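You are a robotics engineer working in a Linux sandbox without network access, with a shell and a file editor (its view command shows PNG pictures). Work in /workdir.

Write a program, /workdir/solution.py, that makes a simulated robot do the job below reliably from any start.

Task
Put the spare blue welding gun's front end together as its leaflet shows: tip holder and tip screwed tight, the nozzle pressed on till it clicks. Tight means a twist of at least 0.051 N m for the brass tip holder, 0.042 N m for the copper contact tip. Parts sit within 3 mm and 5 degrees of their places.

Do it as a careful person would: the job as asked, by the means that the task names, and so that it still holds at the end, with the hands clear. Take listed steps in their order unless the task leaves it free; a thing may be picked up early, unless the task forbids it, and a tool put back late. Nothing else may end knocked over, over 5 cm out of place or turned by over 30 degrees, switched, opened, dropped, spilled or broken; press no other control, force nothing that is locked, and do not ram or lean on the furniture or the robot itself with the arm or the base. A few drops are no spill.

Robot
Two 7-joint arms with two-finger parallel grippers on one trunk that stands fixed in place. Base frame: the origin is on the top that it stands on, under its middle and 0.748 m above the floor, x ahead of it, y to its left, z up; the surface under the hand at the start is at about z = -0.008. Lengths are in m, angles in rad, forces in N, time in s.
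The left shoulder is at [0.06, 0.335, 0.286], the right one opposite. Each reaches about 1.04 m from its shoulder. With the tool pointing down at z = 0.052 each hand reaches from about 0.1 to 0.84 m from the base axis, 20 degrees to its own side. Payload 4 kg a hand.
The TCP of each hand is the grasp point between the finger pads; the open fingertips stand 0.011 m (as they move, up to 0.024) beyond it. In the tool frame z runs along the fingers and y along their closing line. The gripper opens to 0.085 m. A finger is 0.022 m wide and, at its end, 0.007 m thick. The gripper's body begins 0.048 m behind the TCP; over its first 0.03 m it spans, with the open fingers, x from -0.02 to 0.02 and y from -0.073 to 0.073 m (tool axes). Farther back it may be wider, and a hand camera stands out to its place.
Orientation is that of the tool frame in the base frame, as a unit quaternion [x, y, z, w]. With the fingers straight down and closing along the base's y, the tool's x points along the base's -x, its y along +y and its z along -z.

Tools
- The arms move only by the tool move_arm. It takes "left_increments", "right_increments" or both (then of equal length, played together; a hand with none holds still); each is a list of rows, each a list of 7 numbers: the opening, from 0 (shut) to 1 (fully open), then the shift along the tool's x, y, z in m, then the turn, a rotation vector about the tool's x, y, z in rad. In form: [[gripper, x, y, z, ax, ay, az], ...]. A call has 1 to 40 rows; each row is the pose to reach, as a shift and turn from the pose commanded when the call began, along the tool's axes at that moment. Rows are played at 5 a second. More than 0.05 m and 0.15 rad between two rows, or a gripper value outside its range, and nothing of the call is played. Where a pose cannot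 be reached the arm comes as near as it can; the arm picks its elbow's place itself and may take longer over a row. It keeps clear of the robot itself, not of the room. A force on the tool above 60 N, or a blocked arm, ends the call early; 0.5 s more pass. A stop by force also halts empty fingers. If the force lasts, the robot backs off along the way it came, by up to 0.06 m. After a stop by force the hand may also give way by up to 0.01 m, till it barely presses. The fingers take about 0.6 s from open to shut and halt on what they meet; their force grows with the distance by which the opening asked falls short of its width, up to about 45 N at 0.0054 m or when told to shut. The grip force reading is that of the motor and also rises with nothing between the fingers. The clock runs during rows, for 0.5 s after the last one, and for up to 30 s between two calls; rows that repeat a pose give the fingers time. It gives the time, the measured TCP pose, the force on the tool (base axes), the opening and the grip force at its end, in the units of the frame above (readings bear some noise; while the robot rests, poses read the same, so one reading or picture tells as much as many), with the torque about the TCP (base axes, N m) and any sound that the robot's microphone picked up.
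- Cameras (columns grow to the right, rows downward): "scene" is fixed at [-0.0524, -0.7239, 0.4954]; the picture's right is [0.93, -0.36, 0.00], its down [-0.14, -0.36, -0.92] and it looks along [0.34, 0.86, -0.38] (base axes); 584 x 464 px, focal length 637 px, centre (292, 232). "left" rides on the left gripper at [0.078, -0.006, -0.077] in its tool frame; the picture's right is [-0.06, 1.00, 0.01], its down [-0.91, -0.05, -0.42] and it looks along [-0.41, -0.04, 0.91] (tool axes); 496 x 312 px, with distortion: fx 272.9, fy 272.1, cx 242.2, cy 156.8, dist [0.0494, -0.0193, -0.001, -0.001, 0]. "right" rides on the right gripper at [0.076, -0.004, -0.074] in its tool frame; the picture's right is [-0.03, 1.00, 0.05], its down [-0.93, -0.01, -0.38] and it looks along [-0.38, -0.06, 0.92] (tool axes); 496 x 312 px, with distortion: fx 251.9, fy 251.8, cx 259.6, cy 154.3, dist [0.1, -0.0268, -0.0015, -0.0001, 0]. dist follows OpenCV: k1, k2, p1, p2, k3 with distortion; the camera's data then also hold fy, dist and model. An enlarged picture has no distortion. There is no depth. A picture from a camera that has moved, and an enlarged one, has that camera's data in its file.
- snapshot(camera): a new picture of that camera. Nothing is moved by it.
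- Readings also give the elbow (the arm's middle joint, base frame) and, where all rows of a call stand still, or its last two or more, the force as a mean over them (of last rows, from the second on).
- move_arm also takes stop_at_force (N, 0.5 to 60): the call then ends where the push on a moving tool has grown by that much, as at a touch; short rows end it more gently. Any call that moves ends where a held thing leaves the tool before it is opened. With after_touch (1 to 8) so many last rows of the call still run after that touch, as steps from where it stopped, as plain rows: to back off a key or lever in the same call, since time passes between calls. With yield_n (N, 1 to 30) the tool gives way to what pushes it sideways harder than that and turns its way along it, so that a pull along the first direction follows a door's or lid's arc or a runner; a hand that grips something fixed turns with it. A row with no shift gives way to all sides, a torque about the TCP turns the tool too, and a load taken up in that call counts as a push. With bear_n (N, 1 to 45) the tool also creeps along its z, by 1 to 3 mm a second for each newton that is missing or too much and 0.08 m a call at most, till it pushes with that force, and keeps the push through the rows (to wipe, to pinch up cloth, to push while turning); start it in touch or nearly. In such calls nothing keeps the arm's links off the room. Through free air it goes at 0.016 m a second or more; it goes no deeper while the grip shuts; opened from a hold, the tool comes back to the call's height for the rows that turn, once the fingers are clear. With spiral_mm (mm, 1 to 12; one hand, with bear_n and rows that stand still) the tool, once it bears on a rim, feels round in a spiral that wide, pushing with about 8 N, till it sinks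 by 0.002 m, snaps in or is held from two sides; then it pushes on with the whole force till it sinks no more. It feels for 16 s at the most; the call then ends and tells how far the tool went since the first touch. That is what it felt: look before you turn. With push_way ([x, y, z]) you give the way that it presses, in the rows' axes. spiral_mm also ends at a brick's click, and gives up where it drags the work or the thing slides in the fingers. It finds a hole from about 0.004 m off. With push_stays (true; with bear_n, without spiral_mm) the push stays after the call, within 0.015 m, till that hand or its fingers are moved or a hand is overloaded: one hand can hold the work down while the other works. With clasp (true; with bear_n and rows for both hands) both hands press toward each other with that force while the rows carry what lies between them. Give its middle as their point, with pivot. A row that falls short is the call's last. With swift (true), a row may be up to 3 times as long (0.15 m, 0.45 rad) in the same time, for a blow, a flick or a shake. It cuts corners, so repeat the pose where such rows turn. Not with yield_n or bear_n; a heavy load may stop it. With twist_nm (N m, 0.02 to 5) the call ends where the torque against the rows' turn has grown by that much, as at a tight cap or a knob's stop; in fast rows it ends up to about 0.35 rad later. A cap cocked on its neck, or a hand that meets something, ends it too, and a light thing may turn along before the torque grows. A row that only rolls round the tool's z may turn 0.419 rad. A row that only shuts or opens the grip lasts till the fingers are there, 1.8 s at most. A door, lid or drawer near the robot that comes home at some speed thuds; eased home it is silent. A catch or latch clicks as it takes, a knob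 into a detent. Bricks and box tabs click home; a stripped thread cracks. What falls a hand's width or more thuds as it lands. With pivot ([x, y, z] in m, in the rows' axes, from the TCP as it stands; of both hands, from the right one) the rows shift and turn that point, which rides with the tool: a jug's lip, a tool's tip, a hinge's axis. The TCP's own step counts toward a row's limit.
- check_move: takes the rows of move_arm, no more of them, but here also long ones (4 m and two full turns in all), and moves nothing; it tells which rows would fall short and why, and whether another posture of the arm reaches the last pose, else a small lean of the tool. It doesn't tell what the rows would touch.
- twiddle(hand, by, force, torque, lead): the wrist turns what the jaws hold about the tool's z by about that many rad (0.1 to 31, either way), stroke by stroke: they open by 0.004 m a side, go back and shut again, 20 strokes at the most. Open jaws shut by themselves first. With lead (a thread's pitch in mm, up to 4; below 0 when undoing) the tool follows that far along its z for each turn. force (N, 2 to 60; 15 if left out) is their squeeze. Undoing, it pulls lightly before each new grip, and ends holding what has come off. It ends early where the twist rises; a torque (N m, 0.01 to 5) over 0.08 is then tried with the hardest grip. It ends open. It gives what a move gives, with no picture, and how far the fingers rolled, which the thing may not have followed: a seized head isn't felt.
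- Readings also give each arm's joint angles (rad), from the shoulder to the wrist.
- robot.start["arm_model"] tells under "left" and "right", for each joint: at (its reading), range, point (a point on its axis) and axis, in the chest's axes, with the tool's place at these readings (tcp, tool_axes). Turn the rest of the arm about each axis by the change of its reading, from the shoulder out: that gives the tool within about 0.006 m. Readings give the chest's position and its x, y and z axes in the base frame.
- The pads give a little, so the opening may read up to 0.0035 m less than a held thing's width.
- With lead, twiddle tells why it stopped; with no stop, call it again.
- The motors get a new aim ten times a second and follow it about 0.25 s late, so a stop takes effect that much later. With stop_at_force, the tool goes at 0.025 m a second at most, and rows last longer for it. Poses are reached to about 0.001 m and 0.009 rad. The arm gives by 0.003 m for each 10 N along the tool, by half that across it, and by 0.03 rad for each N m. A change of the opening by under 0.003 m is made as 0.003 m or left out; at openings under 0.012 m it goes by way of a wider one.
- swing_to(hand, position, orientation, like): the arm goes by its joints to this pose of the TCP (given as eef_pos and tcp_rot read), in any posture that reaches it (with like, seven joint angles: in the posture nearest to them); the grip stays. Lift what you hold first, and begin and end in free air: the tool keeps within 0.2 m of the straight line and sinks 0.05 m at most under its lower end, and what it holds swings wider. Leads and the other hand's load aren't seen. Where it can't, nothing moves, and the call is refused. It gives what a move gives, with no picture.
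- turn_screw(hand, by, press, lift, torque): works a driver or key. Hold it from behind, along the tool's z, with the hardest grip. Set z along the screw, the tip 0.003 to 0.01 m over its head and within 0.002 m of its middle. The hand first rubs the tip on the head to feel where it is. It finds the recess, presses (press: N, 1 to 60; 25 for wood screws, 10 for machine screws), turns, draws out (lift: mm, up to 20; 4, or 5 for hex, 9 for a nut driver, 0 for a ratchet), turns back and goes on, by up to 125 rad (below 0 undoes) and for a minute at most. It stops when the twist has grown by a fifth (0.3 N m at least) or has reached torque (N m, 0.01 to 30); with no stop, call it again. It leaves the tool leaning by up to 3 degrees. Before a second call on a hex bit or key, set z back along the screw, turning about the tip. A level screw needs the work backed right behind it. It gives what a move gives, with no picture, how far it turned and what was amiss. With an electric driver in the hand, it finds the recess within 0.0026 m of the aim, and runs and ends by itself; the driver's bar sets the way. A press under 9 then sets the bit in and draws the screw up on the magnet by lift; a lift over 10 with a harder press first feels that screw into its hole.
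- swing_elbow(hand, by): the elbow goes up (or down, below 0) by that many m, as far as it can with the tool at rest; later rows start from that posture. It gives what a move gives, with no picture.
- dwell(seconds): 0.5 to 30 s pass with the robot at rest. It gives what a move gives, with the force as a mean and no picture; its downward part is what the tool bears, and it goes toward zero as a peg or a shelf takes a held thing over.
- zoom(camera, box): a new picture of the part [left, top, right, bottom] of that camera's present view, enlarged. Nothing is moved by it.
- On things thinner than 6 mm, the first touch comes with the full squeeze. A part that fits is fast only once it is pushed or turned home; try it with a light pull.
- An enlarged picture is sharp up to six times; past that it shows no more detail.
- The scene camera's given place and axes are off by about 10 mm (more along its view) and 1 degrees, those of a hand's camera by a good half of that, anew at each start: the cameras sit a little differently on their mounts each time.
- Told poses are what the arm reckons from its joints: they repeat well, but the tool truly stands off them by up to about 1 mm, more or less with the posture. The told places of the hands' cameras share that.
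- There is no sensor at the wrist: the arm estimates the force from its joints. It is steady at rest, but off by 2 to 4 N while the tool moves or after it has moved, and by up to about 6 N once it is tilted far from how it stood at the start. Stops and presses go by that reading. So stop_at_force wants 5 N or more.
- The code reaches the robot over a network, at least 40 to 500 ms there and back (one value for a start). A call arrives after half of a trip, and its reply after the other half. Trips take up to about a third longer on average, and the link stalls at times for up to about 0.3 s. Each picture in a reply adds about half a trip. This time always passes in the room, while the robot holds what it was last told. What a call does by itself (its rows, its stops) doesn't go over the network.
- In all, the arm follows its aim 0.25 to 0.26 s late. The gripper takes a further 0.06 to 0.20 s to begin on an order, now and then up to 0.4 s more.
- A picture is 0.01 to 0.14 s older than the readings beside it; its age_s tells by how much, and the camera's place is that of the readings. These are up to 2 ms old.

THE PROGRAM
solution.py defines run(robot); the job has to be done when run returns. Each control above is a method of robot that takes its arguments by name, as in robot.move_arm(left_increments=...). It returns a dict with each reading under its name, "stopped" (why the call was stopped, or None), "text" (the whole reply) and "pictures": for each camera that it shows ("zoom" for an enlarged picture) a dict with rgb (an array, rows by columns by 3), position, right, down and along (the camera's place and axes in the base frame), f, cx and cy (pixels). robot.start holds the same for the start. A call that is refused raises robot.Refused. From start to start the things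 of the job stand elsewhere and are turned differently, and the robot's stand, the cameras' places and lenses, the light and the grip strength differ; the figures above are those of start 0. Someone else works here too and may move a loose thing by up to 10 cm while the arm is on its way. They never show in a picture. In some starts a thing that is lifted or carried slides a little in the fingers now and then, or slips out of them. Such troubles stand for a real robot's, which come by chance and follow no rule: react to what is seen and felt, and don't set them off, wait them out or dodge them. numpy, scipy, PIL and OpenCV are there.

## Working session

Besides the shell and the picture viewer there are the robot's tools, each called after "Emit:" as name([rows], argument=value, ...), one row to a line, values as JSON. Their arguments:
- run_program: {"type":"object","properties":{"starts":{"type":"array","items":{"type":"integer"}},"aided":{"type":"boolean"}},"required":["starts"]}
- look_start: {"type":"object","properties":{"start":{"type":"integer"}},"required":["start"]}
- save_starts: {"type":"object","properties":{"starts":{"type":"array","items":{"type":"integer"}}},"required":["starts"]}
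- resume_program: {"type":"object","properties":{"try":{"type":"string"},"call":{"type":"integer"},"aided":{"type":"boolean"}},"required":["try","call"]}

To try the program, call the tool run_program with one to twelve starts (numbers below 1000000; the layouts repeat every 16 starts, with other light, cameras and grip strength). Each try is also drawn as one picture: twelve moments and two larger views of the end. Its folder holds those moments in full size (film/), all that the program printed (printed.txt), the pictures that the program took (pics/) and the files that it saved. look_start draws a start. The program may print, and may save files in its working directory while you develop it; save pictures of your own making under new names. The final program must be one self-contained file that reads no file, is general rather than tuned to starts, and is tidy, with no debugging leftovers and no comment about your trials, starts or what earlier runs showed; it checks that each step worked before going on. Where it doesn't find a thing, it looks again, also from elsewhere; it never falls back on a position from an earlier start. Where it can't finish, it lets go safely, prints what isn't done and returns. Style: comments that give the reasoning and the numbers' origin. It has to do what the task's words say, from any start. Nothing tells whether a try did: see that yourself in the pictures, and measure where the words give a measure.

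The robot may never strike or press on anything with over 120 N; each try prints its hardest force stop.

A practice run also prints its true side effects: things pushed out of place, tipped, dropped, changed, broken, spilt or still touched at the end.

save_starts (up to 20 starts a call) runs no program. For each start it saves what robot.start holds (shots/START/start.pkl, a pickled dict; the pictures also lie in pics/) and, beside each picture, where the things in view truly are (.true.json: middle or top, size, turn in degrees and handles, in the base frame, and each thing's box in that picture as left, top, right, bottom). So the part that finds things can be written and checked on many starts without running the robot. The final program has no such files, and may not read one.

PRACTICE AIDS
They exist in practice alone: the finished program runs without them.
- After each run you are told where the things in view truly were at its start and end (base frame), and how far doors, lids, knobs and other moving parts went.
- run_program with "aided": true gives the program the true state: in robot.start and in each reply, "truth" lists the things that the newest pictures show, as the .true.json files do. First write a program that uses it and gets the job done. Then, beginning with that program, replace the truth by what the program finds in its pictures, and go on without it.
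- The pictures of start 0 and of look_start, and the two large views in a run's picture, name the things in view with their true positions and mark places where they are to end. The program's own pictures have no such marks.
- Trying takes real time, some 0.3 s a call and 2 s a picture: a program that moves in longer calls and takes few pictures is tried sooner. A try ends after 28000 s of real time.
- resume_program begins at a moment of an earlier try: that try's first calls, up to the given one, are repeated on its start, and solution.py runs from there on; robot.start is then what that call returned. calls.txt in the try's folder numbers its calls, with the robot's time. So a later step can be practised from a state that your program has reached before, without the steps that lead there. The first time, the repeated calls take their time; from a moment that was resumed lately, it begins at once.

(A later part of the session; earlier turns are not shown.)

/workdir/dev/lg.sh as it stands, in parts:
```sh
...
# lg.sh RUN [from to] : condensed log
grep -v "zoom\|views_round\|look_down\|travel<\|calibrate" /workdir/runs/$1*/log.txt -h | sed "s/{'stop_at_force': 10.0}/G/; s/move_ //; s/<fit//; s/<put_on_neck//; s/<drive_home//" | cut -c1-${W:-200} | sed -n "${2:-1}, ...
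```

Emit:
run_program(starts=[69,80,83,87,88,90,91,95,84,93], aided=true)

```text
start 69: the program ran to its end; ended at 1036 s after 452 calls; force stops 0; side effects: none; picture: runs/029_start69/film.png
truly, at the start (base frame, m): black heat shield middle [0.256, 0.236, -0.001], turned -76.0 degrees; red insulator middle [0.154, 0.238, -0.002], turned -42.0 degrees; nozzle spring middle [0.107, 0.036, -0.002], turned -113.0 degrees; white gas diffuser middle [0.345, 0.042, 0.002], turned 35.0 degrees; brass tip holder middle [0.236, 0.124, 0.013], turned 33.0 degrees; copper contact tip middle [0.235, 0.051, 0.014], turned -89.0 degrees; gas nozzle middle [0.285, 0.103, 0.047], turned 9.0 degrees; black leg insert middle [0.411, 0.011, 0.001], turned -33.0 degrees; black leg insert middle [0.42, -0.078, 0.001], turned -71.0 degrees; gun parts board middle [0.234, 0.102, 0.007], turned -89.0 degrees; welding gun leaflet middle [0.446, 0.313, 0.124], turned -96.0 degrees; long steel rib middle [0.288, -0.127, 0.022], turned -86.0 degrees; long steel rib middle [0.254, -0.129, 0.022], turned -86.0 degrees; long steel rib middle [0.219, -0.132, 0.022], turned -86.0 degrees; black leg insert middle [0.427, -0.149, 0.001], turned -67.0 degrees; dumbbell grip middle [0.209, 0.682, 0.044], turned -65.0 degrees
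truly, at the end (base frame, m): black heat shield middle [0.204, 0.234, 0.115], turned -1.0 degrees; white gas diffuser middle [0.204, 0.234, 0.163], turned -77.0 degrees; brass tip holder middle [0.204, 0.234, 0.163], turned -101.0 degrees; copper contact tip middle [0.204, 0.234, 0.186], turned 62.0 degrees; gas nozzle middle [0.204, 0.235, 0.164], turned 24.0 degrees; dumbbell grip middle [0.209, 0.682, 0.044], turned -65.0 degrees; dumbbell leaflet middle [0.463, 0.794, 0.124], turned -73.0 degrees; hand guard middle [0.223, 0.566, -0.003], turned -66.0 degrees
heat shield: in place
insulator: in place
spring: it is no longer where it was seen
spring: in place
tip holder: in place
diffuser: in place
contact tip: in place
nozzle: in place
cpu 122 pics 140

start 80: the program ran to its end; ended at 934 s after 434 calls; force stops 0; side effects: none; picture: runs/029_start80/film.png
truly, at the start (base frame, m): black heat shield middle [0.387, -0.037, 0.013], turned 73.0 degrees; red insulator middle [0.224, -0.095, -0.002], turned 117.0 degrees; white gas diffuser middle [0.433, -0.125, 0.002], turned -10.0 degrees; brass tip holder middle [0.303, -0.12, 0.014], turned 37.0 degrees; copper contact tip middle [0.327, -0.152, 0.014], turned -84.0 degrees; gas nozzle middle [0.372, -0.098, 0.046], turned 149.0 degrees; long steel rib middle [0.376, -0.325, 0.024], turned -84.0 degrees; black leg insert middle [0.472, -0.185, 0.002], turned -117.0 degrees; long steel rib middle [0.341, -0.329, 0.024], turned -84.0 degrees; black leg insert middle [0.511, -0.266, 0.002], turned -54.0 degrees; welding gun leaflet middle [0.586, 0.111, 0.135], turned -83.0 degrees; long steel rib middle [0.305, -0.333, 0.024], turned -84.0 degrees; gun parts board middle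 [0.323, -0.103, 0.007], turned -84.0 degrees; black leg insert middle [0.461, -0.343, 0.002], turned -83.0 degrees; long steel rib middle [0.269, -0.337, 0.024], turned -84.0 degrees; long rib comb middle [0.323, -0.331, 0.005], turned -84.0 degrees
truly, at the end (base frame, m): black heat shield middle [0.279, 0.034, 0.112], turned -21.0 degrees; white gas diffuser middle [0.279, 0.034, 0.159], turned 86.0 degrees; brass tip holder middle [0.279, 0.034, 0.159], turned 14.0 degrees; copper contact tip middle [0.279, 0.034, 0.181], turned -17.0 degrees; gas nozzle middle [0.279, 0.033, 0.159], turned 150.0 degrees; rusty dumbbell disc middle [0.219, 0.597, 0.008], turned -129.0 degrees; slotted steel plate middle [0.349, -0.621, -0.005], turned -82.0 degrees; dumbbell grip middle [0.269, 0.43, 0.048], turned -44.0 degrees; dumbbell leaflet middle [0.527, 0.611, 0.135], turned -84.0 degrees
heat shield: in place
insulator: in place
spring: in place
tip holder: in this grip it cannot be brought to the neck
tip holder: in place
diffuser: in place
contact tip: in place
nozzle: in place
cpu 83 pics 141

start 83: the program ran to its end; ended at 929 s after 410 calls; force stops 0; side effects: none; picture: runs/029_start83/film.png
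truly, at the start (base frame, m): black heat shield middle [0.366, -0.359, 0.015], turned -103.0 degrees; red insulator middle [0.385, -0.199, -0.001], turned -134.0 degrees; nozzle spring middle [0.191, -0.359, 0.0], turned -120.0 degrees; white gas diffuser middle [0.331, -0.194, 0.002], turned -112.0 degrees; brass tip holder middle [0.317, -0.315, 0.022], turned 140.0 degrees; copper contact tip middle [0.309, -0.352, 0.016], turned -86.0 degrees; gas nozzle middle [0.358, -0.296, 0.05], turned 101.0 degrees; welding gun leaflet middle [0.579, -0.183, 0.133], turned -94.0 degrees; long steel rib middle [0.354, -0.529, 0.025], turned -86.0 degrees; long steel rib middle [0.318, -0.531, 0.025], turned -86.0 degrees; long steel rib middle [0.283, -0.534, 0.025], turned -86.0 degrees; long steel rib middle [0.247, -0.536, 0.025], turned -86.0 degrees; black leg insert middle [0.428, -0.49, 0.003], turned -86.0 degrees; black leg insert middle [0.423, -0.418, 0.003], turned -86.0 degrees; long rib comb middle [0.3, -0.532, 0.005], turned -86.0 degrees; black leg insert middle [0.433, -0.562, 0.003], turned -86.0 degrees
truly, at the end (base frame, m): black heat shield middle [0.272, -0.17, 0.121], turned 28.0 degrees; white gas diffuser middle [0.272, -0.17, 0.171], turned -15.0 degrees; copper contact tip middle [0.272, -0.17, 0.195], turned -94.0 degrees; gas nozzle middle [0.272, -0.17, 0.172], turned 104.0 degrees; long steel rib middle [0.247, -0.536, 0.025], turned -86.0 degrees; long steel rib middle [0.283, -0.534, 0.025], turned -86.0 degrees; long steel rib middle [0.318, -0.531, 0.025], turned -86.0 degrees; long steel rib middle [0.354, -0.529, 0.025], turned -86.0 degrees; long rib comb middle [0.3, -0.532, 0.005], turned -86.0 degrees
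heat shield: in place
insulator: in place
spring: in place
tip holder: in place
diffuser: in place
contact tip: in place
nozzle: in place
cpu 112 pics 128

start 87: the program ran to its end; ended at 881 s after 426 calls; force stops 0; side effects: none; picture: runs/029_start87/film.png
truly, at the start (base frame, m): black heat shield middle [0.233, -0.057, 0.017], turned 34.0 degrees; red insulator middle [0.219, 0.016, 0.001], turned 158.0 degrees; nozzle spring middle [0.339, -0.035, 0.016], turned 120.0 degrees; white gas diffuser middle [0.261, 0.009, 0.004], turned -16.0 degrees; brass tip holder middle [0.267, -0.088, 0.024], turned 111.0 degrees; copper contact tip middle [0.264, -0.14, 0.018], turned -94.0 degrees; gas nozzle middle [0.32, -0.091, 0.052], turned 118.0 degrees; welding gun leaflet middle [0.546, 0.053, 0.135], turned -86.0 degrees; black leg insert middle [0.387, -0.217, 0.005], turned -120.0 degrees; black leg insert middle [0.364, -0.293, 0.005], turned -94.0 degrees; long steel rib middle [0.286, -0.321, 0.027], turned -94.0 degrees; long steel rib middle [0.25, -0.319, 0.027], turned -94.0 degrees; black leg insert middle [0.359, -0.364, 0.005], turned -94.0 degrees; hand guard middle [0.351, 0.312, 0.001], turned -105.0 degrees; long steel rib middle [0.213, -0.317, 0.027], turned -94.0 degrees; gun parts board middle [0.267, -0.088, 0.01], turned -94.0 degrees
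truly, at the end (base frame, m): black heat shield middle [0.251, 0.045, 0.122], turned 50.0 degrees; nozzle spring middle [0.251, 0.045, 0.149], turned 101.0 degrees; white gas diffuser middle [0.251, 0.046, 0.172], turned -52.0 degrees; copper contact tip middle [0.251, 0.045, 0.196], turned 48.0 degrees; gas nozzle middle [0.251, 0.045, 0.172], turned 117.0 degrees; rusty dumbbell disc middle [0.205, 0.612, 0.009], turned -111.0 degrees; slotted steel plate middle [0.225, -0.635, -0.002], turned -96.0 degrees; dumbbell grip middle [0.341, 0.452, 0.051], turned -76.0 degrees; welding table leaflet middle [0.522, -0.62, 0.135], turned -93.0 degrees
heat shield: in place
insulator: in place
spring: the fingers did not close on it
spring: in place
tip holder: in place
diffuser: in place
contact tip: in place
nozzle: in place
cpu 102 pics 141

start 88: the program ran to its end; ended at 909 s after 461 calls; force stops 0; side effects: none; picture: runs/029_start88/film.png
truly, at the start (base frame, m): black heat shield middle [0.487, 0.039, 0.009], turned -89.0 degrees; red insulator middle [0.274, 0.251, 0.003], turned 80.0 degrees; nozzle spring middle [0.244, 0.056, 0.003], turned 69.0 degrees; white gas diffuser middle [0.381, 0.208, 0.007], turned -1.0 degrees; brass tip holder middle [0.377, 0.087, 0.024], turned 146.0 degrees; copper contact tip middle [0.391, 0.047, 0.019], turned -93.0 degrees; gas nozzle middle [0.442, 0.093, 0.05], turned -149.0 degrees; black leg insert middle [0.458, -0.097, 0.006], turned -75.0 degrees; black leg insert middle [0.445, -0.025, 0.006], turned -96.0 degrees; welding gun leaflet middle [0.644, 0.307, 0.125], turned -97.0 degrees; black leg insert middle [0.473, -0.165, 0.006], turned -68.0 degrees; hand guard middle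 [0.415, 0.449, 0.003], turned -43.0 degrees; dumbbell grip middle [0.376, 0.604, 0.052], turned -95.0 degrees; long steel rib middle [0.277, -0.089, 0.027], turned -40.0 degrees; long steel rib middle [0.255, -0.115, 0.027], turned -40.0 degrees; black leg insert middle [0.454, -0.244, 0.006], turned -85.0 degrees
truly, at the end (base frame, m): black heat shield middle [0.338, 0.251, 0.115], turned -73.0 degrees; white gas diffuser middle [0.338, 0.251, 0.161], turned -16.0 degrees; brass tip holder middle [0.338, 0.251, 0.161], turned -151.0 degrees; copper contact tip middle [0.338, 0.251, 0.183], turned -52.0 degrees; gas nozzle middle [0.339, 0.251, 0.162], turned -133.0 degrees; dumbbell grip middle [0.376, 0.604, 0.052], turned -95.0 degrees; timing sprocket middle [0.298, 0.583, 0.009], turned -114.0 degrees
heat shield: it is no longer where it was seen
heat shield: in place
insulator: in place
spring: in place
tip holder: in place
diffuser: in place
contact tip: in place
nozzle: in place
cpu 103 pics 162

start 90: the program ran to its end; ended at 1105 s after 534 calls; force stops 0; side effects: none; picture: runs/029_start90/film.png
truly, at the start (base frame, m): black heat shield middle [0.185, 0.16, 0.001], turned -29.0 degrees; red insulator middle [0.309, 0.272, 0.0], turned -8.0 degrees; nozzle spring middle [0.181, 0.213, 0.001], turned -107.0 degrees; white gas diffuser middle [0.297, 0.318, 0.004], turned -83.0 degrees; brass tip holder middle [0.285, 0.139, 0.021], turned 139.0 degrees; copper contact tip middle [0.294, 0.114, 0.016], turned -87.0 degrees; gas nozzle middle [0.323, 0.147, 0.045], turned -29.0 degrees; long steel rib middle [0.342, -0.057, 0.026], turned -84.0 degrees; black leg insert middle [0.408, 0.057, 0.005],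 turned -84.0 degrees; long steel rib middle [0.308, -0.061, 0.026], turned -84.0 degrees; black leg insert middle [0.412, -0.023, 0.005], turned -73.0 degrees; long steel rib middle [0.273, -0.065, 0.026], turned -84.0 degrees; long steel rib middle [0.238, -0.069, 0.026], turned -84.0 degrees; long rib comb middle [0.29, -0.063, 0.007], turned -84.0 degrees; black leg insert middle [0.476, -0.079, 0.005], turned -105.0 degrees; gun parts board middle [0.291, 0.16, 0.009], turned -87.0 degrees
truly, at the end (base frame, m): black heat shield middle [0.244, 0.306, 0.108], turned -32.0 degrees; red insulator middle [0.244, 0.306, 0.12], turned 112.0 degrees; white gas diffuser middle [0.244, 0.306, 0.152], turned -142.0 degrees; brass tip holder middle [0.244, 0.306, 0.152], turned -136.0 degrees; copper contact tip middle [0.244, 0.306, 0.173], turned -35.0 degrees; gas nozzle middle [0.244, 0.307, 0.152], turned -30.0 degrees; timing sprocket middle [0.113, 0.584, 0.007], turned -54.0 degrees; timing sprocket middle [0.081, 0.687, 0.007], turned -60.0 degrees; hand guard middle [0.261, 0.534, 0.001], turned -44.0 degrees
heat shield: in place
insulator: in place
spring: in place
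tip holder: in place
diffuser: in place
contact tip: in place
nozzle: it slipped out of the fingers
nozzle: it slipped out of the fingers
nozzle: it slipped out of the fingers
nozzle: in place
cpu 116 pics 162

start 91: the program ran to its end; ended at 954 s after 460 calls; force stops 0; side effects: none; picture: runs/029_start91/film.png
truly, at the start (base frame, m): black heat shield middle [0.233, -0.01, -0.002], turned -10.0 degrees; red insulator middle [0.241, 0.037, 0.0], turned -94.0 degrees; nozzle spring middle [0.377, -0.189, -0.002], turned -6.0 degrees; white gas diffuser middle [0.197, -0.174, 0.001], turned -104.0 degrees; brass tip holder middle [0.333, -0.114, 0.013], turned -127.0 degrees; copper contact tip middle [0.318, -0.134, 0.014], turned -94.0 degrees; gas nozzle middle [0.372, -0.085, 0.047], turned -128.0 degrees; long steel rib middle [0.339, -0.316, 0.022], turned -94.0 degrees; long steel rib middle [0.304, -0.313, 0.022], turned -94.0 degrees; black leg insert middle [0.423, -0.215, 0.0], turned -94.0 degrees; black leg insert middle [0.418, -0.286, 0.0], turned -94.0 degrees; long steel rib middle [0.269, -0.311, 0.022], turned -94.0 degrees; welding gun leaflet middle [0.576, 0.017, 0.116], turned -97.0 degrees; long steel rib middle [0.233, -0.309, 0.022], turned -94.0 degrees; black leg insert middle [0.423, -0.367, 0.0], turned -93.0 degrees; long rib comb middle [0.286, -0.312, 0.003], turned -94.0 degrees
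truly, at the end (base frame, m): black heat shield middle [0.304, 0.052, 0.117], turned -43.0 degrees; nozzle spring middle [0.304, 0.052, 0.144], turned -89.0 degrees; white gas diffuser middle [0.305, 0.052, 0.166], turned -102.0 degrees; brass tip holder middle [0.304, 0.052, 0.166], turned -29.0 degrees; copper contact tip middle [0.304, 0.052, 0.189], turned 162.0 degrees; gas nozzle middle [0.305, 0.051, 0.166], turned -118.0 degrees; slotted steel plate middle [0.253, -0.601, -0.006], turned -99.0 degrees
heat shield: in place
insulator: the fingers did not close on it
insulator: in place
spring: in place
tip holder: in place
diffuser: in place
contact tip: in place
nozzle: in place
cpu 106 pics 141

start 95: the program ran to its end; ended at 827 s after 431 calls; force stops 0; side effects: none; picture: runs/029_start95/film.png
truly, at the start (base frame, m): black heat shield middle [0.143, -0.15, 0.006], turned 160.0 degrees; red insulator middle [0.376, -0.225, 0.005], turned -111.0 degrees; nozzle spring middle [0.351, -0.078, 0.006], turned 177.0 degrees; white gas diffuser middle [0.13, -0.198, 0.009], turned 11.0 degrees; brass tip holder middle [0.269, -0.186, 0.028], turned -110.0 degrees; copper contact tip middle [0.264, -0.222, 0.022], turned -95.0 degrees; gas nozzle middle [0.321, -0.175, 0.056], turned 171.0 degrees; welding gun leaflet middle [0.544, -0.02, 0.123], turned -92.0 degrees; black leg insert middle [0.376, -0.356, 0.008], turned -74.0 degrees; black leg insert middle [0.435, -0.31, 0.008], turned -62.0 degrees; long steel rib middle [0.28, -0.404, 0.029], turned -95.0 degrees; hand guard middle [0.333, 0.191, 0.005], turned -112.0 degrees; long steel rib middle [0.246, -0.401, 0.029], turned -95.0 degrees; black leg insert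 middle [0.407, -0.472, 0.008], turned -122.0 degrees; long steel rib middle [0.212, -0.398, 0.029], turned -95.0 degrees; black leg insert middle [0.349, -0.52, 0.008], turned -95.0 degrees
truly, at the end (base frame, m): black heat shield middle [0.254, -0.037, 0.127], turned -178.0 degrees; red insulator middle [0.255, -0.037, 0.14], turned -136.0 degrees; nozzle spring middle [0.254, -0.037, 0.154], turned 168.0 degrees; white gas diffuser middle [0.254, -0.037, 0.176], turned -95.0 degrees; copper contact tip middle [0.254, -0.037, 0.2], turned 168.0 degrees; gas nozzle middle [0.254, -0.038, 0.177], turned 166.0 degrees; slotted steel plate middle [0.219, -0.691, 0.002], turned -82.0 degrees; rusty dumbbell disc middle [0.278, 0.548, 0.015], turned -121.0 degrees; welding table leaflet middle [0.523, -0.707, 0.123], turned -101.0 degrees
heat shield: in place
insulator: in place
spring: the fingers did not close on it
spring: in place
tip holder: in place
diffuser: in place
contact tip: in place
nozzle: in place
cpu 80 pics 148

start 84: the program ran to its end; ended at 1156 s after 476 calls; force stops 0; side effects: none; picture: runs/029_start84/film.png
truly, at the start (base frame, m): black heat shield middle [0.121, -0.01, 0.005], turned -160.0 degrees; red insulator middle [0.141, 0.055, 0.004], turned -94.0 degrees; nozzle spring middle [0.346, 0.014, 0.018], turned -98.0 degrees; white gas diffuser middle [0.1, -0.089, 0.008], turned 90.0 degrees; brass tip holder middle [0.293, -0.031, 0.019], turned 89.0 degrees; copper contact tip middle [0.327, -0.086, 0.02], turned -65.0 degrees; gas nozzle middle [0.36, -0.043, 0.051], turned 122.0 degrees; welding gun leaflet middle [0.543, -0.005, 0.138], turned -93.0 degrees; black leg insert middle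 [0.338, -0.168, 0.007], turned -103.0 degrees; gun parts board middle [0.306, -0.041, 0.013], turned -65.0 degrees; black leg insert middle [0.375, -0.277, 0.007], turned -71.0 degrees; hand guard middle [0.262, 0.31, 0.003], turned -93.0 degrees; hand guard middle [0.308, 0.376, 0.003], turned -128.0 degrees; black leg insert middle [0.386, -0.346, 0.007], turned -66.0 degrees; dumbbell grip middle [0.314, 0.458, 0.052], turned -99.0 degrees; thick brass washer middle [0.193, 0.274, 0.002], turned -93.0 degrees
truly, at the end (base frame, m): black heat shield middle [0.232, 0.058, 0.118], turned -78.0 degrees; nozzle spring middle [0.232, 0.058, 0.143], turned 6.0 degrees; white gas diffuser middle [0.232, 0.058, 0.164], turned 159.0 degrees; brass tip holder middle [0.232, 0.058, 0.164], turned 156.0 degrees; copper contact tip middle [0.232, 0.058, 0.187], turned 78.0 degrees; gas nozzle middle [0.232, 0.059, 0.165], turned 139.0 degrees; rusty dumbbell disc middle [0.29, 0.594, 0.012], turned -44.0 degrees; slotted steel plate middle [0.229, -0.611, 0.001], turned -92.0 degrees; dumbbell grip middle [0.314, 0.458, 0.052], turned -99.0 degrees; welding table leaflet middle [0.511, -0.613, 0.138], turned -93.0 degrees
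heat shield: in place
insulator: in place
spring: in place
tip holder: in place
diffuser: it is no longer where it was seen
diffuser: in place
contact tip: in place
nozzle: in place
cpu 95 pics 147

start 93: the program ran to its end; ended at 985 s after 437 calls; force stops 0; side effects: none; picture: runs/029_start93/film.png
truly, at the start (base frame, m): black heat shield middle [0.132, -0.086, 0.005], turned -115.0 degrees; red insulator middle [0.194, 0.078, 0.004], turned 25.0 degrees; nozzle spring middle [0.374, -0.036, 0.004], turned 130.0 degrees; white gas diffuser middle [0.178, 0.023, 0.008], turned -79.0 degrees; brass tip holder middle [0.277, -0.029, 0.027], turned -4.0 degrees; copper contact tip middle [0.282, -0.066, 0.021], turned -91.0 degrees; gas nozzle middle [0.337, -0.013, 0.056], turned 179.0 degrees; black leg insert middle [0.405, -0.13, 0.006], turned -63.0 degrees; black leg insert middle [0.405, -0.225, 0.006], turned -74.0 degrees; long steel rib middle [0.297, -0.254, 0.026], turned -93.0 degrees; black leg insert middle [0.364, -0.295, 0.006], turned -92.0 degrees; long steel rib middle [0.264, -0.252, 0.026], turned -93.0 degrees; long steel rib middle [0.231, -0.25, 0.026], turned -93.0 degrees; long rib comb middle [0.248, -0.251, 0.009], turned -93.0 degrees; gun parts board middle [0.283, -0.012, 0.013], turned -91.0 degrees; black leg insert middle [0.371, -0.368, 0.006], turned -93.0 degrees
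truly, at the end (base frame, m): black heat shield middle [0.264, 0.111, 0.128], turned -26.0 degrees; nozzle spring middle [0.264, 0.111, 0.156], turned 21.0 degrees; white gas diffuser middle [0.265, 0.111, 0.179], turned -42.0 degrees; brass tip holder middle [0.264, 0.11, 0.179], turned -130.0 degrees; copper contact tip middle [0.264, 0.11, 0.203], turned 151.0 degrees; gas nozzle middle [0.265, 0.112, 0.18], turned -165.0 degrees; rusty dumbbell disc middle [0.282, 0.687, 0.013], turned -96.0 degrees; dumbbell grip middle [0.36, 0.531, 0.047], turned -125.0 degrees; timing sprocket middle [0.184, 0.528, 0.01], turned -114.0 degrees; slotted steel plate middle [0.289, -0.553, 0.0], turned -99.0 degrees
heat shield: it is no longer where it was seen
heat shield: in place
insulator: in place
spring: in place
tip holder: in place
diffuser: in place
contact tip: it slipped out of the fingers
contact tip: in place
nozzle: in place
cpu 90 pics 146
```

```bash
cd /workdir && n=$(grep -n "grasp nozzle" runs/029_start90/log.txt | head -1 | cut -d: -f1); tail -n +$n runs/029_start90/log.txt | grep -v "zoom\|views_round\|look_down\|# plan\|pegs\|fitted" | sed "s/{'stop_at_force': 10.0}/G/; s/move_ //; s/<fit//" | cut -c1-190 | head -90
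```

```text
  # grasp nozzle right cost 0.3306 room 1.0 w 0.0232 0.0312 az 1.0472 lean 0.1396 mid [ 0.0645  0.     19.5409] True
363 810.8 r travel<pick_up  [243.3, 306.4, 234.4] F [0.8, 0.3, 0.1] w 30.7  
364 813.0 swing r travel<pick_up  [294.1, 238.6, 224.7] F [1.1, 0.6, 0.3] w 30.7  
365 815.2 swing r travel<pick_up  [317.3, 134.1, 204.0] F [-0.8, 0.4, -0.5] w 30.7  
366 816.6 r travel<pick_up  [317.0, 134.3, 143.8] F [-0.1, 0.3, 1.3] w 30.7  
  # measure nozzle 0.4195 [-1.4  1.   0. ] [0. 0. 1.] gap [-0.5  0.4  1.5] tilt 0
  # grasp nozzle right cost 0.3365 room 1.0 w 0.0232 0.0312 az 1.1761 lean 0.1396 mid [ 0.0645 -0.     19.5409] True
373 825.2 r pick_up  [316.8, 134.7, 144.3] F [1.6, 0.1, 0.1] w 30.7  
374 829.4 r pick_up G [321.6, 144.3, 66.1] F [-0.1, 0.7, 1.3] w 30.7  
375 831.4 r pick_up  [321.6, 144.3, 66.0] F [0.0, 0.5, 1.3] w 23.2  
376 833.0 r pick_up  [321.6, 144.3, 88.2] F [-0.9, -0.8, 1.0] w 23.2  
377 834.4 r travel<put_on_neck  [321.7, 144.4, 165.8] F [2.1, -0.4, -0.2] w 18.4 stopped in row 4 (right hand): the held thing left the tool; the commanded  
  # TROUBLE nozzle it slipped out of the fingers
378 837.0 swing r travel<find_on_neck  [240.5, 299.1, 302.4] F [1.3, -0.1, -1.8] w 18.4  
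379 838.5 r find_on_neck<drive_home  [241.3, 298.3, 302.3] F [0.6, 0.1, -1.5] w 50.4  
  # on neck nozzle 0.1691 -0.3573 excess -5.3062 [0.05   0.05   0.9975] gap [-77.6 161.  102.3] tilt 0
386 845.7 swing r travel<withdraw  [449.6, 48.5, 341.5] F [-0.3, -1.9, 0.1] w 50.4  
387 848.0 swing r travel<withdraw  [449.9, -278.8, 374.0] F [1.1, -1.5, 0.7] w 50.4  
388 850.4 swing r travel<withdraw  [450.1, -548.7, 400.2] F [-1.4, 0.2, -0.7] w 50.4  
389 852.6 swing r travel<withdraw  [236.2, -672.5, 420.1] F [0.1, -1.5, 0.8] w 50.4  
  # confirm nozzle 0 0.4876 0.9996 0.541 [0.3237 0.1461 0.0478] [0. 0. 1.] gap [0.7 0.1 2.8] tilt 0
  # grasp nozzle right cost 0.3307 room 1.0 w 0.0232 0.0312 az 1.0472 lean 0.1396 mid [ 0.0645  0.     19.5409] True
401 875.2 swing l travel<withdraw  [394.3, 329.1, 381.8] F [0.8, 0.8, 0.2] w 85.2  
402 877.2 swing l travel<withdraw  [366.9, 519.4, 401.6] F [1.9, 0.5, -0.2] w 85.2  
403 879.3 swing l travel<withdraw  [231.9, 674.7, 420.0] F [1.3, 0.2, -0.6] w 85.2  
404 880.9 r travel<pick_up  [236.7, -672.5, 420.2] F [-0.2, -1.7, 0.6] w 31.2  
405 883.6 swing r travel<pick_up  [450.1, -489.7, 389.8] F [-0.4, 0.4, -0.7] w 31.2  
406 886.3 swing r travel<pick_up  [449.8, -166.0, 358.4] F [0.3, -1.5, -0.8] w 31.2  
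407 888.6 swing r travel<pick_up  [317.1, 134.6, 325.0] F [-0.6, -0.8, -2.0] w 31.2  
408 891.0 r travel<pick_up  [317.1, 134.0, 145.4] F [0.5, -0.6, -1.3] w 31.2  
  # measure nozzle 0.4179 [-1.4  0.6 -0.6] [0. 0. 1.] gap [-0.7  0.7  2.2] tilt 0
  # grasp nozzle right cost 0.7367 room 1.0 w 0.0232 0.0312 az 1.1784 lean 0.1396 mid [ 0.0645  0.     19.5409] True
415 901.0 r pick_up  [317.1, 133.7, 143.7] F [-2.3, -0.6, 0.0] w 31.2  
416 905.1 r pick_up G [321.5, 143.5, 66.4] F [-0.6, -0.1, 1.6] w 31.2  
417 907.3 r pick_up  [321.5, 143.6, 66.4] F [-0.6, -0.2, 1.7] w 22.3  
418 909.4 r pick_up  [321.3, 143.4, 88.0] F [0.7, -1.7, -2.5] w 22.3  
419 911.1 r travel<put_on_neck  [321.6, 143.5, 178.7] F [1.5, 0.3, -0.9] w 19.2 stopped in row 4 (right hand): the held thing left the tool; the commanded  {'heard': 'thud'}
  # TROUBLE nozzle it slipped out of the fingers
420 913.6 swing r travel<find_on_neck  [241.1, 298.5, 302.3] F [-0.2, -1.6, -1.1] w 19.2  
421 915.0 r find_on_neck<drive_home  [241.1, 298.5, 302.0] F [-0.2, -1.8, -1.0] w 50.4  
  # on neck nozzle 0.1634 -0.3424 excess -4.7062 [0.05   0.05   0.9975] gap [-73.6 162.  102.9] tilt 0
  # confirm nozzle 0 0.5331 0.9524 0.532 [0.3182 0.145  0.0459] [0. 0. 1.] gap [-0.8  0.   0.9] tilt 0
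  # grasp nozzle right cost 0.3313 room 1.0 w 0.0232 0.0312 az 1.0472 lean 0.1396 mid [ 0.0645  0.     19.5409] True
438 939.9 r travel<pick_up  [360.5, 108.9, 359.7] F [-0.7, -2.3, 0.4] w 31.6  
439 942.5 swing r travel<pick_up  [347.0, 137.1, 245.5] F [1.5, -0.4, 0.8] w 31.6  
440 945.0 swing r travel<pick_up  [310.7, 132.9, 143.2] F [0.3, -1.1, 0.7] w 31.6  
  # measure nozzle 0.4029 [0.4 0.4 0.3] [0. 0. 1.] gap [-0.4  0.4  1.2] tilt 0
  # grasp nozzle right cost 0.3311 room 1.0 w 0.0232 0.0312 az 1.0901 lean 0.1396 mid [ 0.0645 -0.     19.5409] True
447 953.7 r pick_up  [312.4, 133.3, 143.6] F [-0.1, -0.3, -0.7] w 31.6  
448 957.9 r pick_up G [317.6, 142.3, 65.8] F [0.9, -0.5, 1.4] w 31.6  
449 960.0 r pick_up  [317.6, 142.3, 65.9] F [1.2, -0.3, 0.6] w 22.8  
450 961.6 r pick_up  [317.3, 142.5, 87.9] F [-1.3, -1.4, -1.3] w 22.8  
451 962.9 r travel<put_on_neck  [317.1, 143.1, 167.2] F [0.4, 0.5, -0.3] w 18.4 stopped in row 4 (right hand): the held thing left the tool; the commanded  
  # TROUBLE nozzle it slipped out of the fingers
452 965.6 swing r travel<find_on_neck  [240.6, 298.3, 301.9] F [0.7, -0.8, -1.5] w 18.4  
453 966.9 r find_on_neck<drive_home  [241.2, 298.6, 302.6] F [0.9, -0.7, -0.7] w 50.4  
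  # on neck nozzle 0.1759 -0.3448 excess -4.7062 [0.05   0.05   0.9975] gap [-72.6 162.  102.9] tilt 0
460 973.8 swing r travel<withdraw  [450.3, 49.2, 341.5] F [-1.0, -0.3, 0.5] w 50.4  
461 976.2 swing r travel<withdraw  [450.1, -278.7, 374.0] F [-0.4, -2.3, 0.6] w 50.4  
462 978.5 swing r travel<withdraw  [449.7, -548.6, 400.4] F [-2.0, 0.8, 0.7] w 50.4  
463 980.7 swing r travel<withdraw  [236.2, -672.7, 420.1] F [0.3, -1.0, -1.1] w 50.4  
  # confirm nozzle 0 0.5511 1.0 0.5452 [0.3187 0.1444 0.0458] [0. 0. 1.] gap [ 0.7 -0.6  0.8] tilt 0
  # grasp nozzle right cost 0.3313 room 1.0 w 0.0232 0.0312 az 1.0472 lean 0.1396 mid [ 0.0645  0.     19.5409] True
475 1003.4 swing l travel<withdraw  [403.0, 436.7, 391.1] F [0.4, 0.2, -0.4] w 85.2  
476 1006.0 swing l travel<withdraw  [231.3, 673.9, 419.8] F [0.9, 0.8, -0.4] w 85.2  
477 1007.6 r travel<pick_up  [236.7, -672.8, 419.8] F [0.3, -1.1, -1.2] w 31.6  
478 1010.2 swing r travel<pick_up  [450.0, -488.4, 389.7] F [-1.9, -1.2, -1.0] w 31.6  
479 1012.9 swing r travel<pick_up  [449.5, -164.9, 357.1] F [0.8, -0.5, 0.9] w 31.6  
480 1015.3 swing r travel<pick_up  [311.7, 132.8, 322.8] F [1.5, -0.5, 0.6] w 31.6  
481 1017.7 r travel<pick_up  [311.4, 132.0, 143.3] F [-1.2, -1.8, -1.1] w 31.6  
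  # measure nozzle 0.4053 [-1.4  1.   1.5] [0. 0. 1.] gap [-0.7  0.4  2.3] tilt 0
  # grasp nozzle right cost 0.3321 room 1.0 w 0.0232 0.0312 az 1.0381 lean 0.1396 mid [ 0.0645  0.     19.5409] True
488 1026.3 r pick_up  [310.2, 133.1, 144.5] F [1.2, -1.6, 0.3] w 31.6  
489 1030.5 r pick_up G [315.9, 142.8, 66.4] F [0.2, -0.7, 1.4] w 31.6  
490 1032.4 r pick_up  [315.9, 142.9, 66.6] F [0.2, -0.8, 1.6] w 22.3  
491 1034.0 r pick_up  [315.9, 142.5, 88.5] F [0.8, -1.2, -1.7] w 22.3  
492 1035.5 r travel<put_on_neck  [316.0, 142.6, 178.9] F [0.4, 0.4, -1.1] w 22.3  
493 1037.9 swing r travel<put_on_neck  [236.3, 281.6, 275.9] F [-0.4, -0.8, -1.5] w 22.3  
  # neck 0.4831 0.5278 [ 0.  -0.4 -1.2] [-0.1528 -0.1294 -0.2832]
  # hold nozzle [-0.1744  0.      2.9953] -0.0001 toolgap [ 0.6 -1.2 -4.2] tilt 0
  # slid toolgap [ 0.4 -1.2 -1.2] tilt 0
501 1044.2 r put_on_neck  [242.4, 303.1, 258.0] F [-1.7, -0.2, 1.2] w 22.3  
  # hold nozzle [-0.1045  0.      0.0059] -0.0007 toolgap [ 0.9 -1.  -1.3] tilt 0
503 1049.0 r lower<put_on_neck G [242.2, 304.0, 191.9] F [0.1, -0.9, 4.0] w 22.3  
  # lowered nozzle short 3.2844 gap [-1.   1.   1.3] tilt 1
504 1050.8 r press<put_on_neck  [242.2, 304.0, 191.0] F [0.2, 0.9, 4.2] w 22.3  
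505 1054.0 r press<put_on_neck {'bear_n': 20} [241.8, 304.2, 180.2] F [-1.6, -4.4, 16.0] w 22.3  
506 1057.1 r press<put_on_neck {'bear_n': 32} [241.9, 304.5, 175.6] F [-3.9, -10.3, 31.3] w 22.3  {'heard': 'snap'}
507 1060.2 r release<put_on_neck  [241.9, 304.5, 175.6] F [-0.4, 0.0, 1.2] w 32.9  
508 1063.3 r release<put_on_neck  [242.9, 304.7, 264.1] F [-0.3, 0.6, -0.6] w 32.9  
```

```bash
cd /workdir && grep -h "TROUBLE\|grasp contact\|confirm contact" runs/029_start93/log.txt | cut -c1-190; grep -h "twidd" runs/029_start*/log.txt | cut -c1-330 | awk '{$1="";$2="";$3="";print}' | sed 's/screw<drive_home//' | head -24
```

```text
  # confirm contact tip 0 0.62 0.9614 1.0 [ 0.2824 -0.0658  0.0216] [0. 0. 1.] gap [0.4 0.2 0.6] tilt 0
  # TROUBLE heat shield it is no longer where it was seen
  # grasp contact tip right cost 0.3439 room 0.9548 w 0.0107 0.0187 az 1.309 lean 0.0 mid [ 0.      0.     18.3402] True
  # grasp contact tip right cost 0.3494 room 0.9845 w 0.0107 0.0187 az 1.2418 lean 0.0 mid [ 2.     -0.     17.3402] True
  # TROUBLE contact tip it slipped out of the fingers
  # confirm contact tip 0 0.5574 0.9987 1.0 [0.2911 0.0015 0.0283] [0. 0. 1.] gap [ 0.1 -0.5 -0.7] tilt 0
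  # grasp contact tip right cost 0.3541 room 0.9934 w 0.0107 0.0187 az 0.0 lean 0.0 mid [ 0.      0.     18.3402] True
  # grasp contact tip right cost 0.3672 room 0.9192 w 0.0107 0.0187 az 0.0793 lean 0.0 mid [ 0.     -0.     18.3402] True
   r  {'by': 31, 'lead': 1.25, 'torque': 0.11} [204.4, 233.9, 184.2] F [-0.5, -0.9, 2.5] w 19.8 {'fingers rolled': 15.708, 'strokes': 6}
   r  {'by': 31, 'lead': 1.25, 'torque': 0.11} [204.3, 233.7, 182.6] F [-0.4, 0.0, 2.4] w 20.8 the twist at the wrist rose to the torque asked for {'fingers rolled': 8.43, 'strokes': 5}
   r  {'by': 31, 'lead': 1.0, 'torque': 0.085} [204.2, 233.6, 209.0] F [0.4, -0.1, 2.1] w 15.7 {'fingers rolled': 15.708, 'strokes': 6}
   r  {'by': 31, 'lead': 1.0, 'torque': 0.085} [204.4, 234.4, 207.1] F [-1.3, -1.0, 0.9] w 15.7 the twist at the wrist rose to the torque asked for {'fingers rolled': 13.247, 'strokes': 7}
   l  {'by': 31, 'lead': 1.25, 'torque': 0.11} [278.5, 33.9, 181.3] F [0.1, -0.7, 0.6] w 19.6 {'hardest press of base, trunk or arm so far': '42 N', 'fingers rolled': 16.581, 'strokes': 6}
   l  {'by': 31, 'lead': 1.25, 'torque': 0.11} [278.6, 33.8, 180.0] F [0.2, 0.3, 1.5] w 19.6 the twist at the wrist rose to the torque asked for {'hardest press of base, trunk or arm so far': '42 N', 'fingers rolled': 5.742, 'strokes': 4}
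   l  {'by': 31, 'lead': 1.0, 'torque': 0.085} [278.4, 33.9, 203.7] F [-1.5, -0.7, 0.6] w 15.2 {'hardest press of base, trunk or arm so far': '42 N', 'fingers rolled': 16.581, 'strokes': 6}
   l  {'by': 31, 'lead': 1.0, 'torque': 0.085} [278.1, 34.3, 200.6] F [-0.9, -0.8, 1.1] w 15.2 the twist at the wrist rose to the torque asked for {'hardest press of base, trunk or arm so far': '42 N', 'fingers rolled': 14.155, 'strokes': 7}
   l  {'by': 31, 'lead': 1.25, 'torque': 0.11} [271.7, -169.7, 193.2] F [-0.5, -0.2, 1.1] w 20.4 {'fingers rolled': 15.882, 'strokes': 6}
   l  {'by': 31, 'lead': 1.25, 'torque': 0.11} [271.3, -170.7, 191.4] F [-0.5, -1.2, 0.9] w 21.6 the twist at the wrist rose to the torque asked for {'fingers rolled': 9.774, 'strokes': 6}
   l  {'by': 31, 'lead': 1.0, 'torque': 0.085} [271.9, -170.6, 216.9] F [0.2, 0.9, -0.1] w 16.1 {'fingers rolled': 15.882, 'strokes': 6}
   l  {'by': 31, 'lead': 1.0, 'torque': 0.085} [271.7, -170.2, 215.0] F [1.3, 0.1, 0.0] w 16.1 the twist at the wrist rose to the torque asked for {'fingers rolled': 10.228, 'strokes': 6}
   r  {'by': 31, 'lead': 1.25, 'torque': 0.11} [232.4, 57.4, 187.8] F [-1.5, -1.1, 0.0] w 19.6 {'fingers rolled': 16.057, 'strokes': 6}
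   r  {'by': 31, 'lead': 1.25, 'torque': 0.11} [233.3, 57.5, 185.3] F [-0.6, -0.4, 0.2] w 19.6 the twist at the wrist rose to the torque asked for {'fingers rolled': 9.774, 'strokes': 6}
   r  {'by': 31, 'lead': 1.0, 'torque': 0.085} [232.2, 57.4, 209.3] F [-0.4, -0.2, 1.0] w 15.2 {'fingers rolled': 16.057, 'strokes': 6}
   r  {'by': 31, 'lead': 1.0, 'torque': 0.085} [232.0, 56.5, 209.2] F [0.4, 0.1, 0.9] w 15.6 the twist at the wrist rose to the torque asked for {'fingers rolled': 7.086, 'strokes': 5}
   l  {'by': 31, 'lead': 1.25, 'torque': 0.11} [251.5, 46.0, 194.2] F [1.5, 1.3, 1.2] w 19.9 {'fingers rolled': 16.581, 'strokes': 6}
   l  {'by': 31, 'lead': 1.25, 'torque': 0.11} [250.6, 45.4, 192.8] F [2.1, 1.7, 2.8] w 19.9 the twist at the wrist rose to the torque asked for {'fingers rolled': 4.73, 'strokes': 4}
   l  {'by': 31, 'lead': 1.0, 'torque': 0.085} [251.3, 45.7, 216.9] F [1.2, 0.8, 0.8] w 15.2 {'fingers rolled': 16.581, 'strokes': 6}
   l  {'by': 31, 'lead': 1.0, 'torque': 0.085} [251.1, 45.8, 215.9] F [0.1, 0.9, 0.6] w 15.2 the twist at the wrist rose to the torque asked for {'fingers rolled': 6.51, 'strokes': 5}
   r  {'by': 31, 'lead': 1.25, 'torque': 0.11} [337.8, 251.4, 183.6] F [-0.6, 0.0, 1.7] w 19.1 {'fingers rolled': 15.533, 'strokes': 6}
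   r  {'by': 31, 'lead': 1.25, 'torque': 0.11} [338.2, 251.3, 180.9] F [-0.9, -0.2, 0.7] w 19.1 the twist at the wrist rose to the torque asked for {'fingers rolled': 8.884, 'strokes': 5}
   r  {'by': 31, 'lead': 1.0, 'torque': 0.085} [337.3, 251.2, 205.4] F [-1.6, 0.8, 1.9] w 15.1 {'fingers rolled': 15.533, 'strokes': 6}
   r  {'by': 31, 'lead': 1.0, 'torque': 0.085} [337.7, 251.3, 203.1] F [-0.9, 1.0, 1.9] w 15.5 the twist at the wrist rose to the torque asked for {'fingers rolled': 8.325, 'strokes': 5}
```

```bash
cd /workdir && for f in runs/02[4-9]*/log.txt; do grep -m1 -H "hardest press" $f | cut -c1-230; done; n=$(grep -n -m1 "hardest press" runs/029_start80/log.txt | cut -d: -f1); sed -n "$((n-12)),$((n+5))p" runs/029_start80/log.txt | grep -v zoom | cut -c1-220
```

```text
runs/029_start80/log.txt:245 401.2 move_ l views_round<measure_neck  [297.1, 98.5, 106.3] F [1.5, 2.0, -0.6] w 12.8  {'the left upper arm leant on something, up to 40 N': '', 'hardest press of base, trunk or arm so far': '40 N'}
233 376.2 move_ l pick_up<fit {'stop_at_force': 10.0} [161.3, -146.5, 19.8] F [-1.0, 0.0, 2.2] w 27.2  
234 378.2 move_ l pick_up<fit  [161.2, -146.6, 19.9] F [-0.9, -0.3, 2.2] w 12.8  
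235 379.8 move_ l pick_up<fit  [161.0, -145.8, 41.9] F [0.0, -0.6, -1.1] w 12.8  
236 382.9 move_ l travel<put_on_neck  [161.0, -145.7, 312.4] F [-0.3, -1.1, -1.0] w 12.8  
237 386.5 swing l travel<put_on_neck  [206.8, -1.9, 245.7] F [-0.5, -1.5, 0.6] w 12.8  
238 390.1 swing l travel<put_on_neck  [197.7, 59.6, 263.1] F [0.4, -1.3, 0.4] w 12.8  
239 393.8 swing l travel<put_on_neck  [294.7, 95.7, 312.1] F [0.6, -0.9, -1.7] w 12.8  
240 396.4 move_ l travel<put_on_neck  [294.9, 95.6, 106.5] F [1.2, 0.0, 1.0] w 12.8  
241 397.8 move_ l views_round<measure_neck  [294.8, 95.2, 136.4] F [1.0, -0.4, -1.0] w 12.8  
243 399.6 move_ l views_round<measure_neck  [307.9, 144.1, 107.3] F [1.0, -1.6, -0.4] w 12.8  
245 401.2 move_ l views_round<measure_neck  [297.1, 98.5, 106.3] F [1.5, 2.0, -0.6] w 12.8  {'the left upper arm leant on something, up to 40 N': '', 'hardest press of base, trunk or arm so far': '40 N'}
  # neck 0.3581 0.3215 [-0.6  0.   0. ] [-0.559   0.8872 -0.0591]
  # hold tip holder [-0.0986  0.     -0.0749] 0.02 toolgap [ 0.6  0.4 -1.1] tilt 1
248 403.5 move_ l put_on_neck<fit  [294.8, 95.6, 182.1] F [1.2, 0.5, -2.8] w 12.8  {'the left upper arm leant on something, up to 42 N': '', 'hardest press of base, trunk or arm so far': '42 N'}
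```

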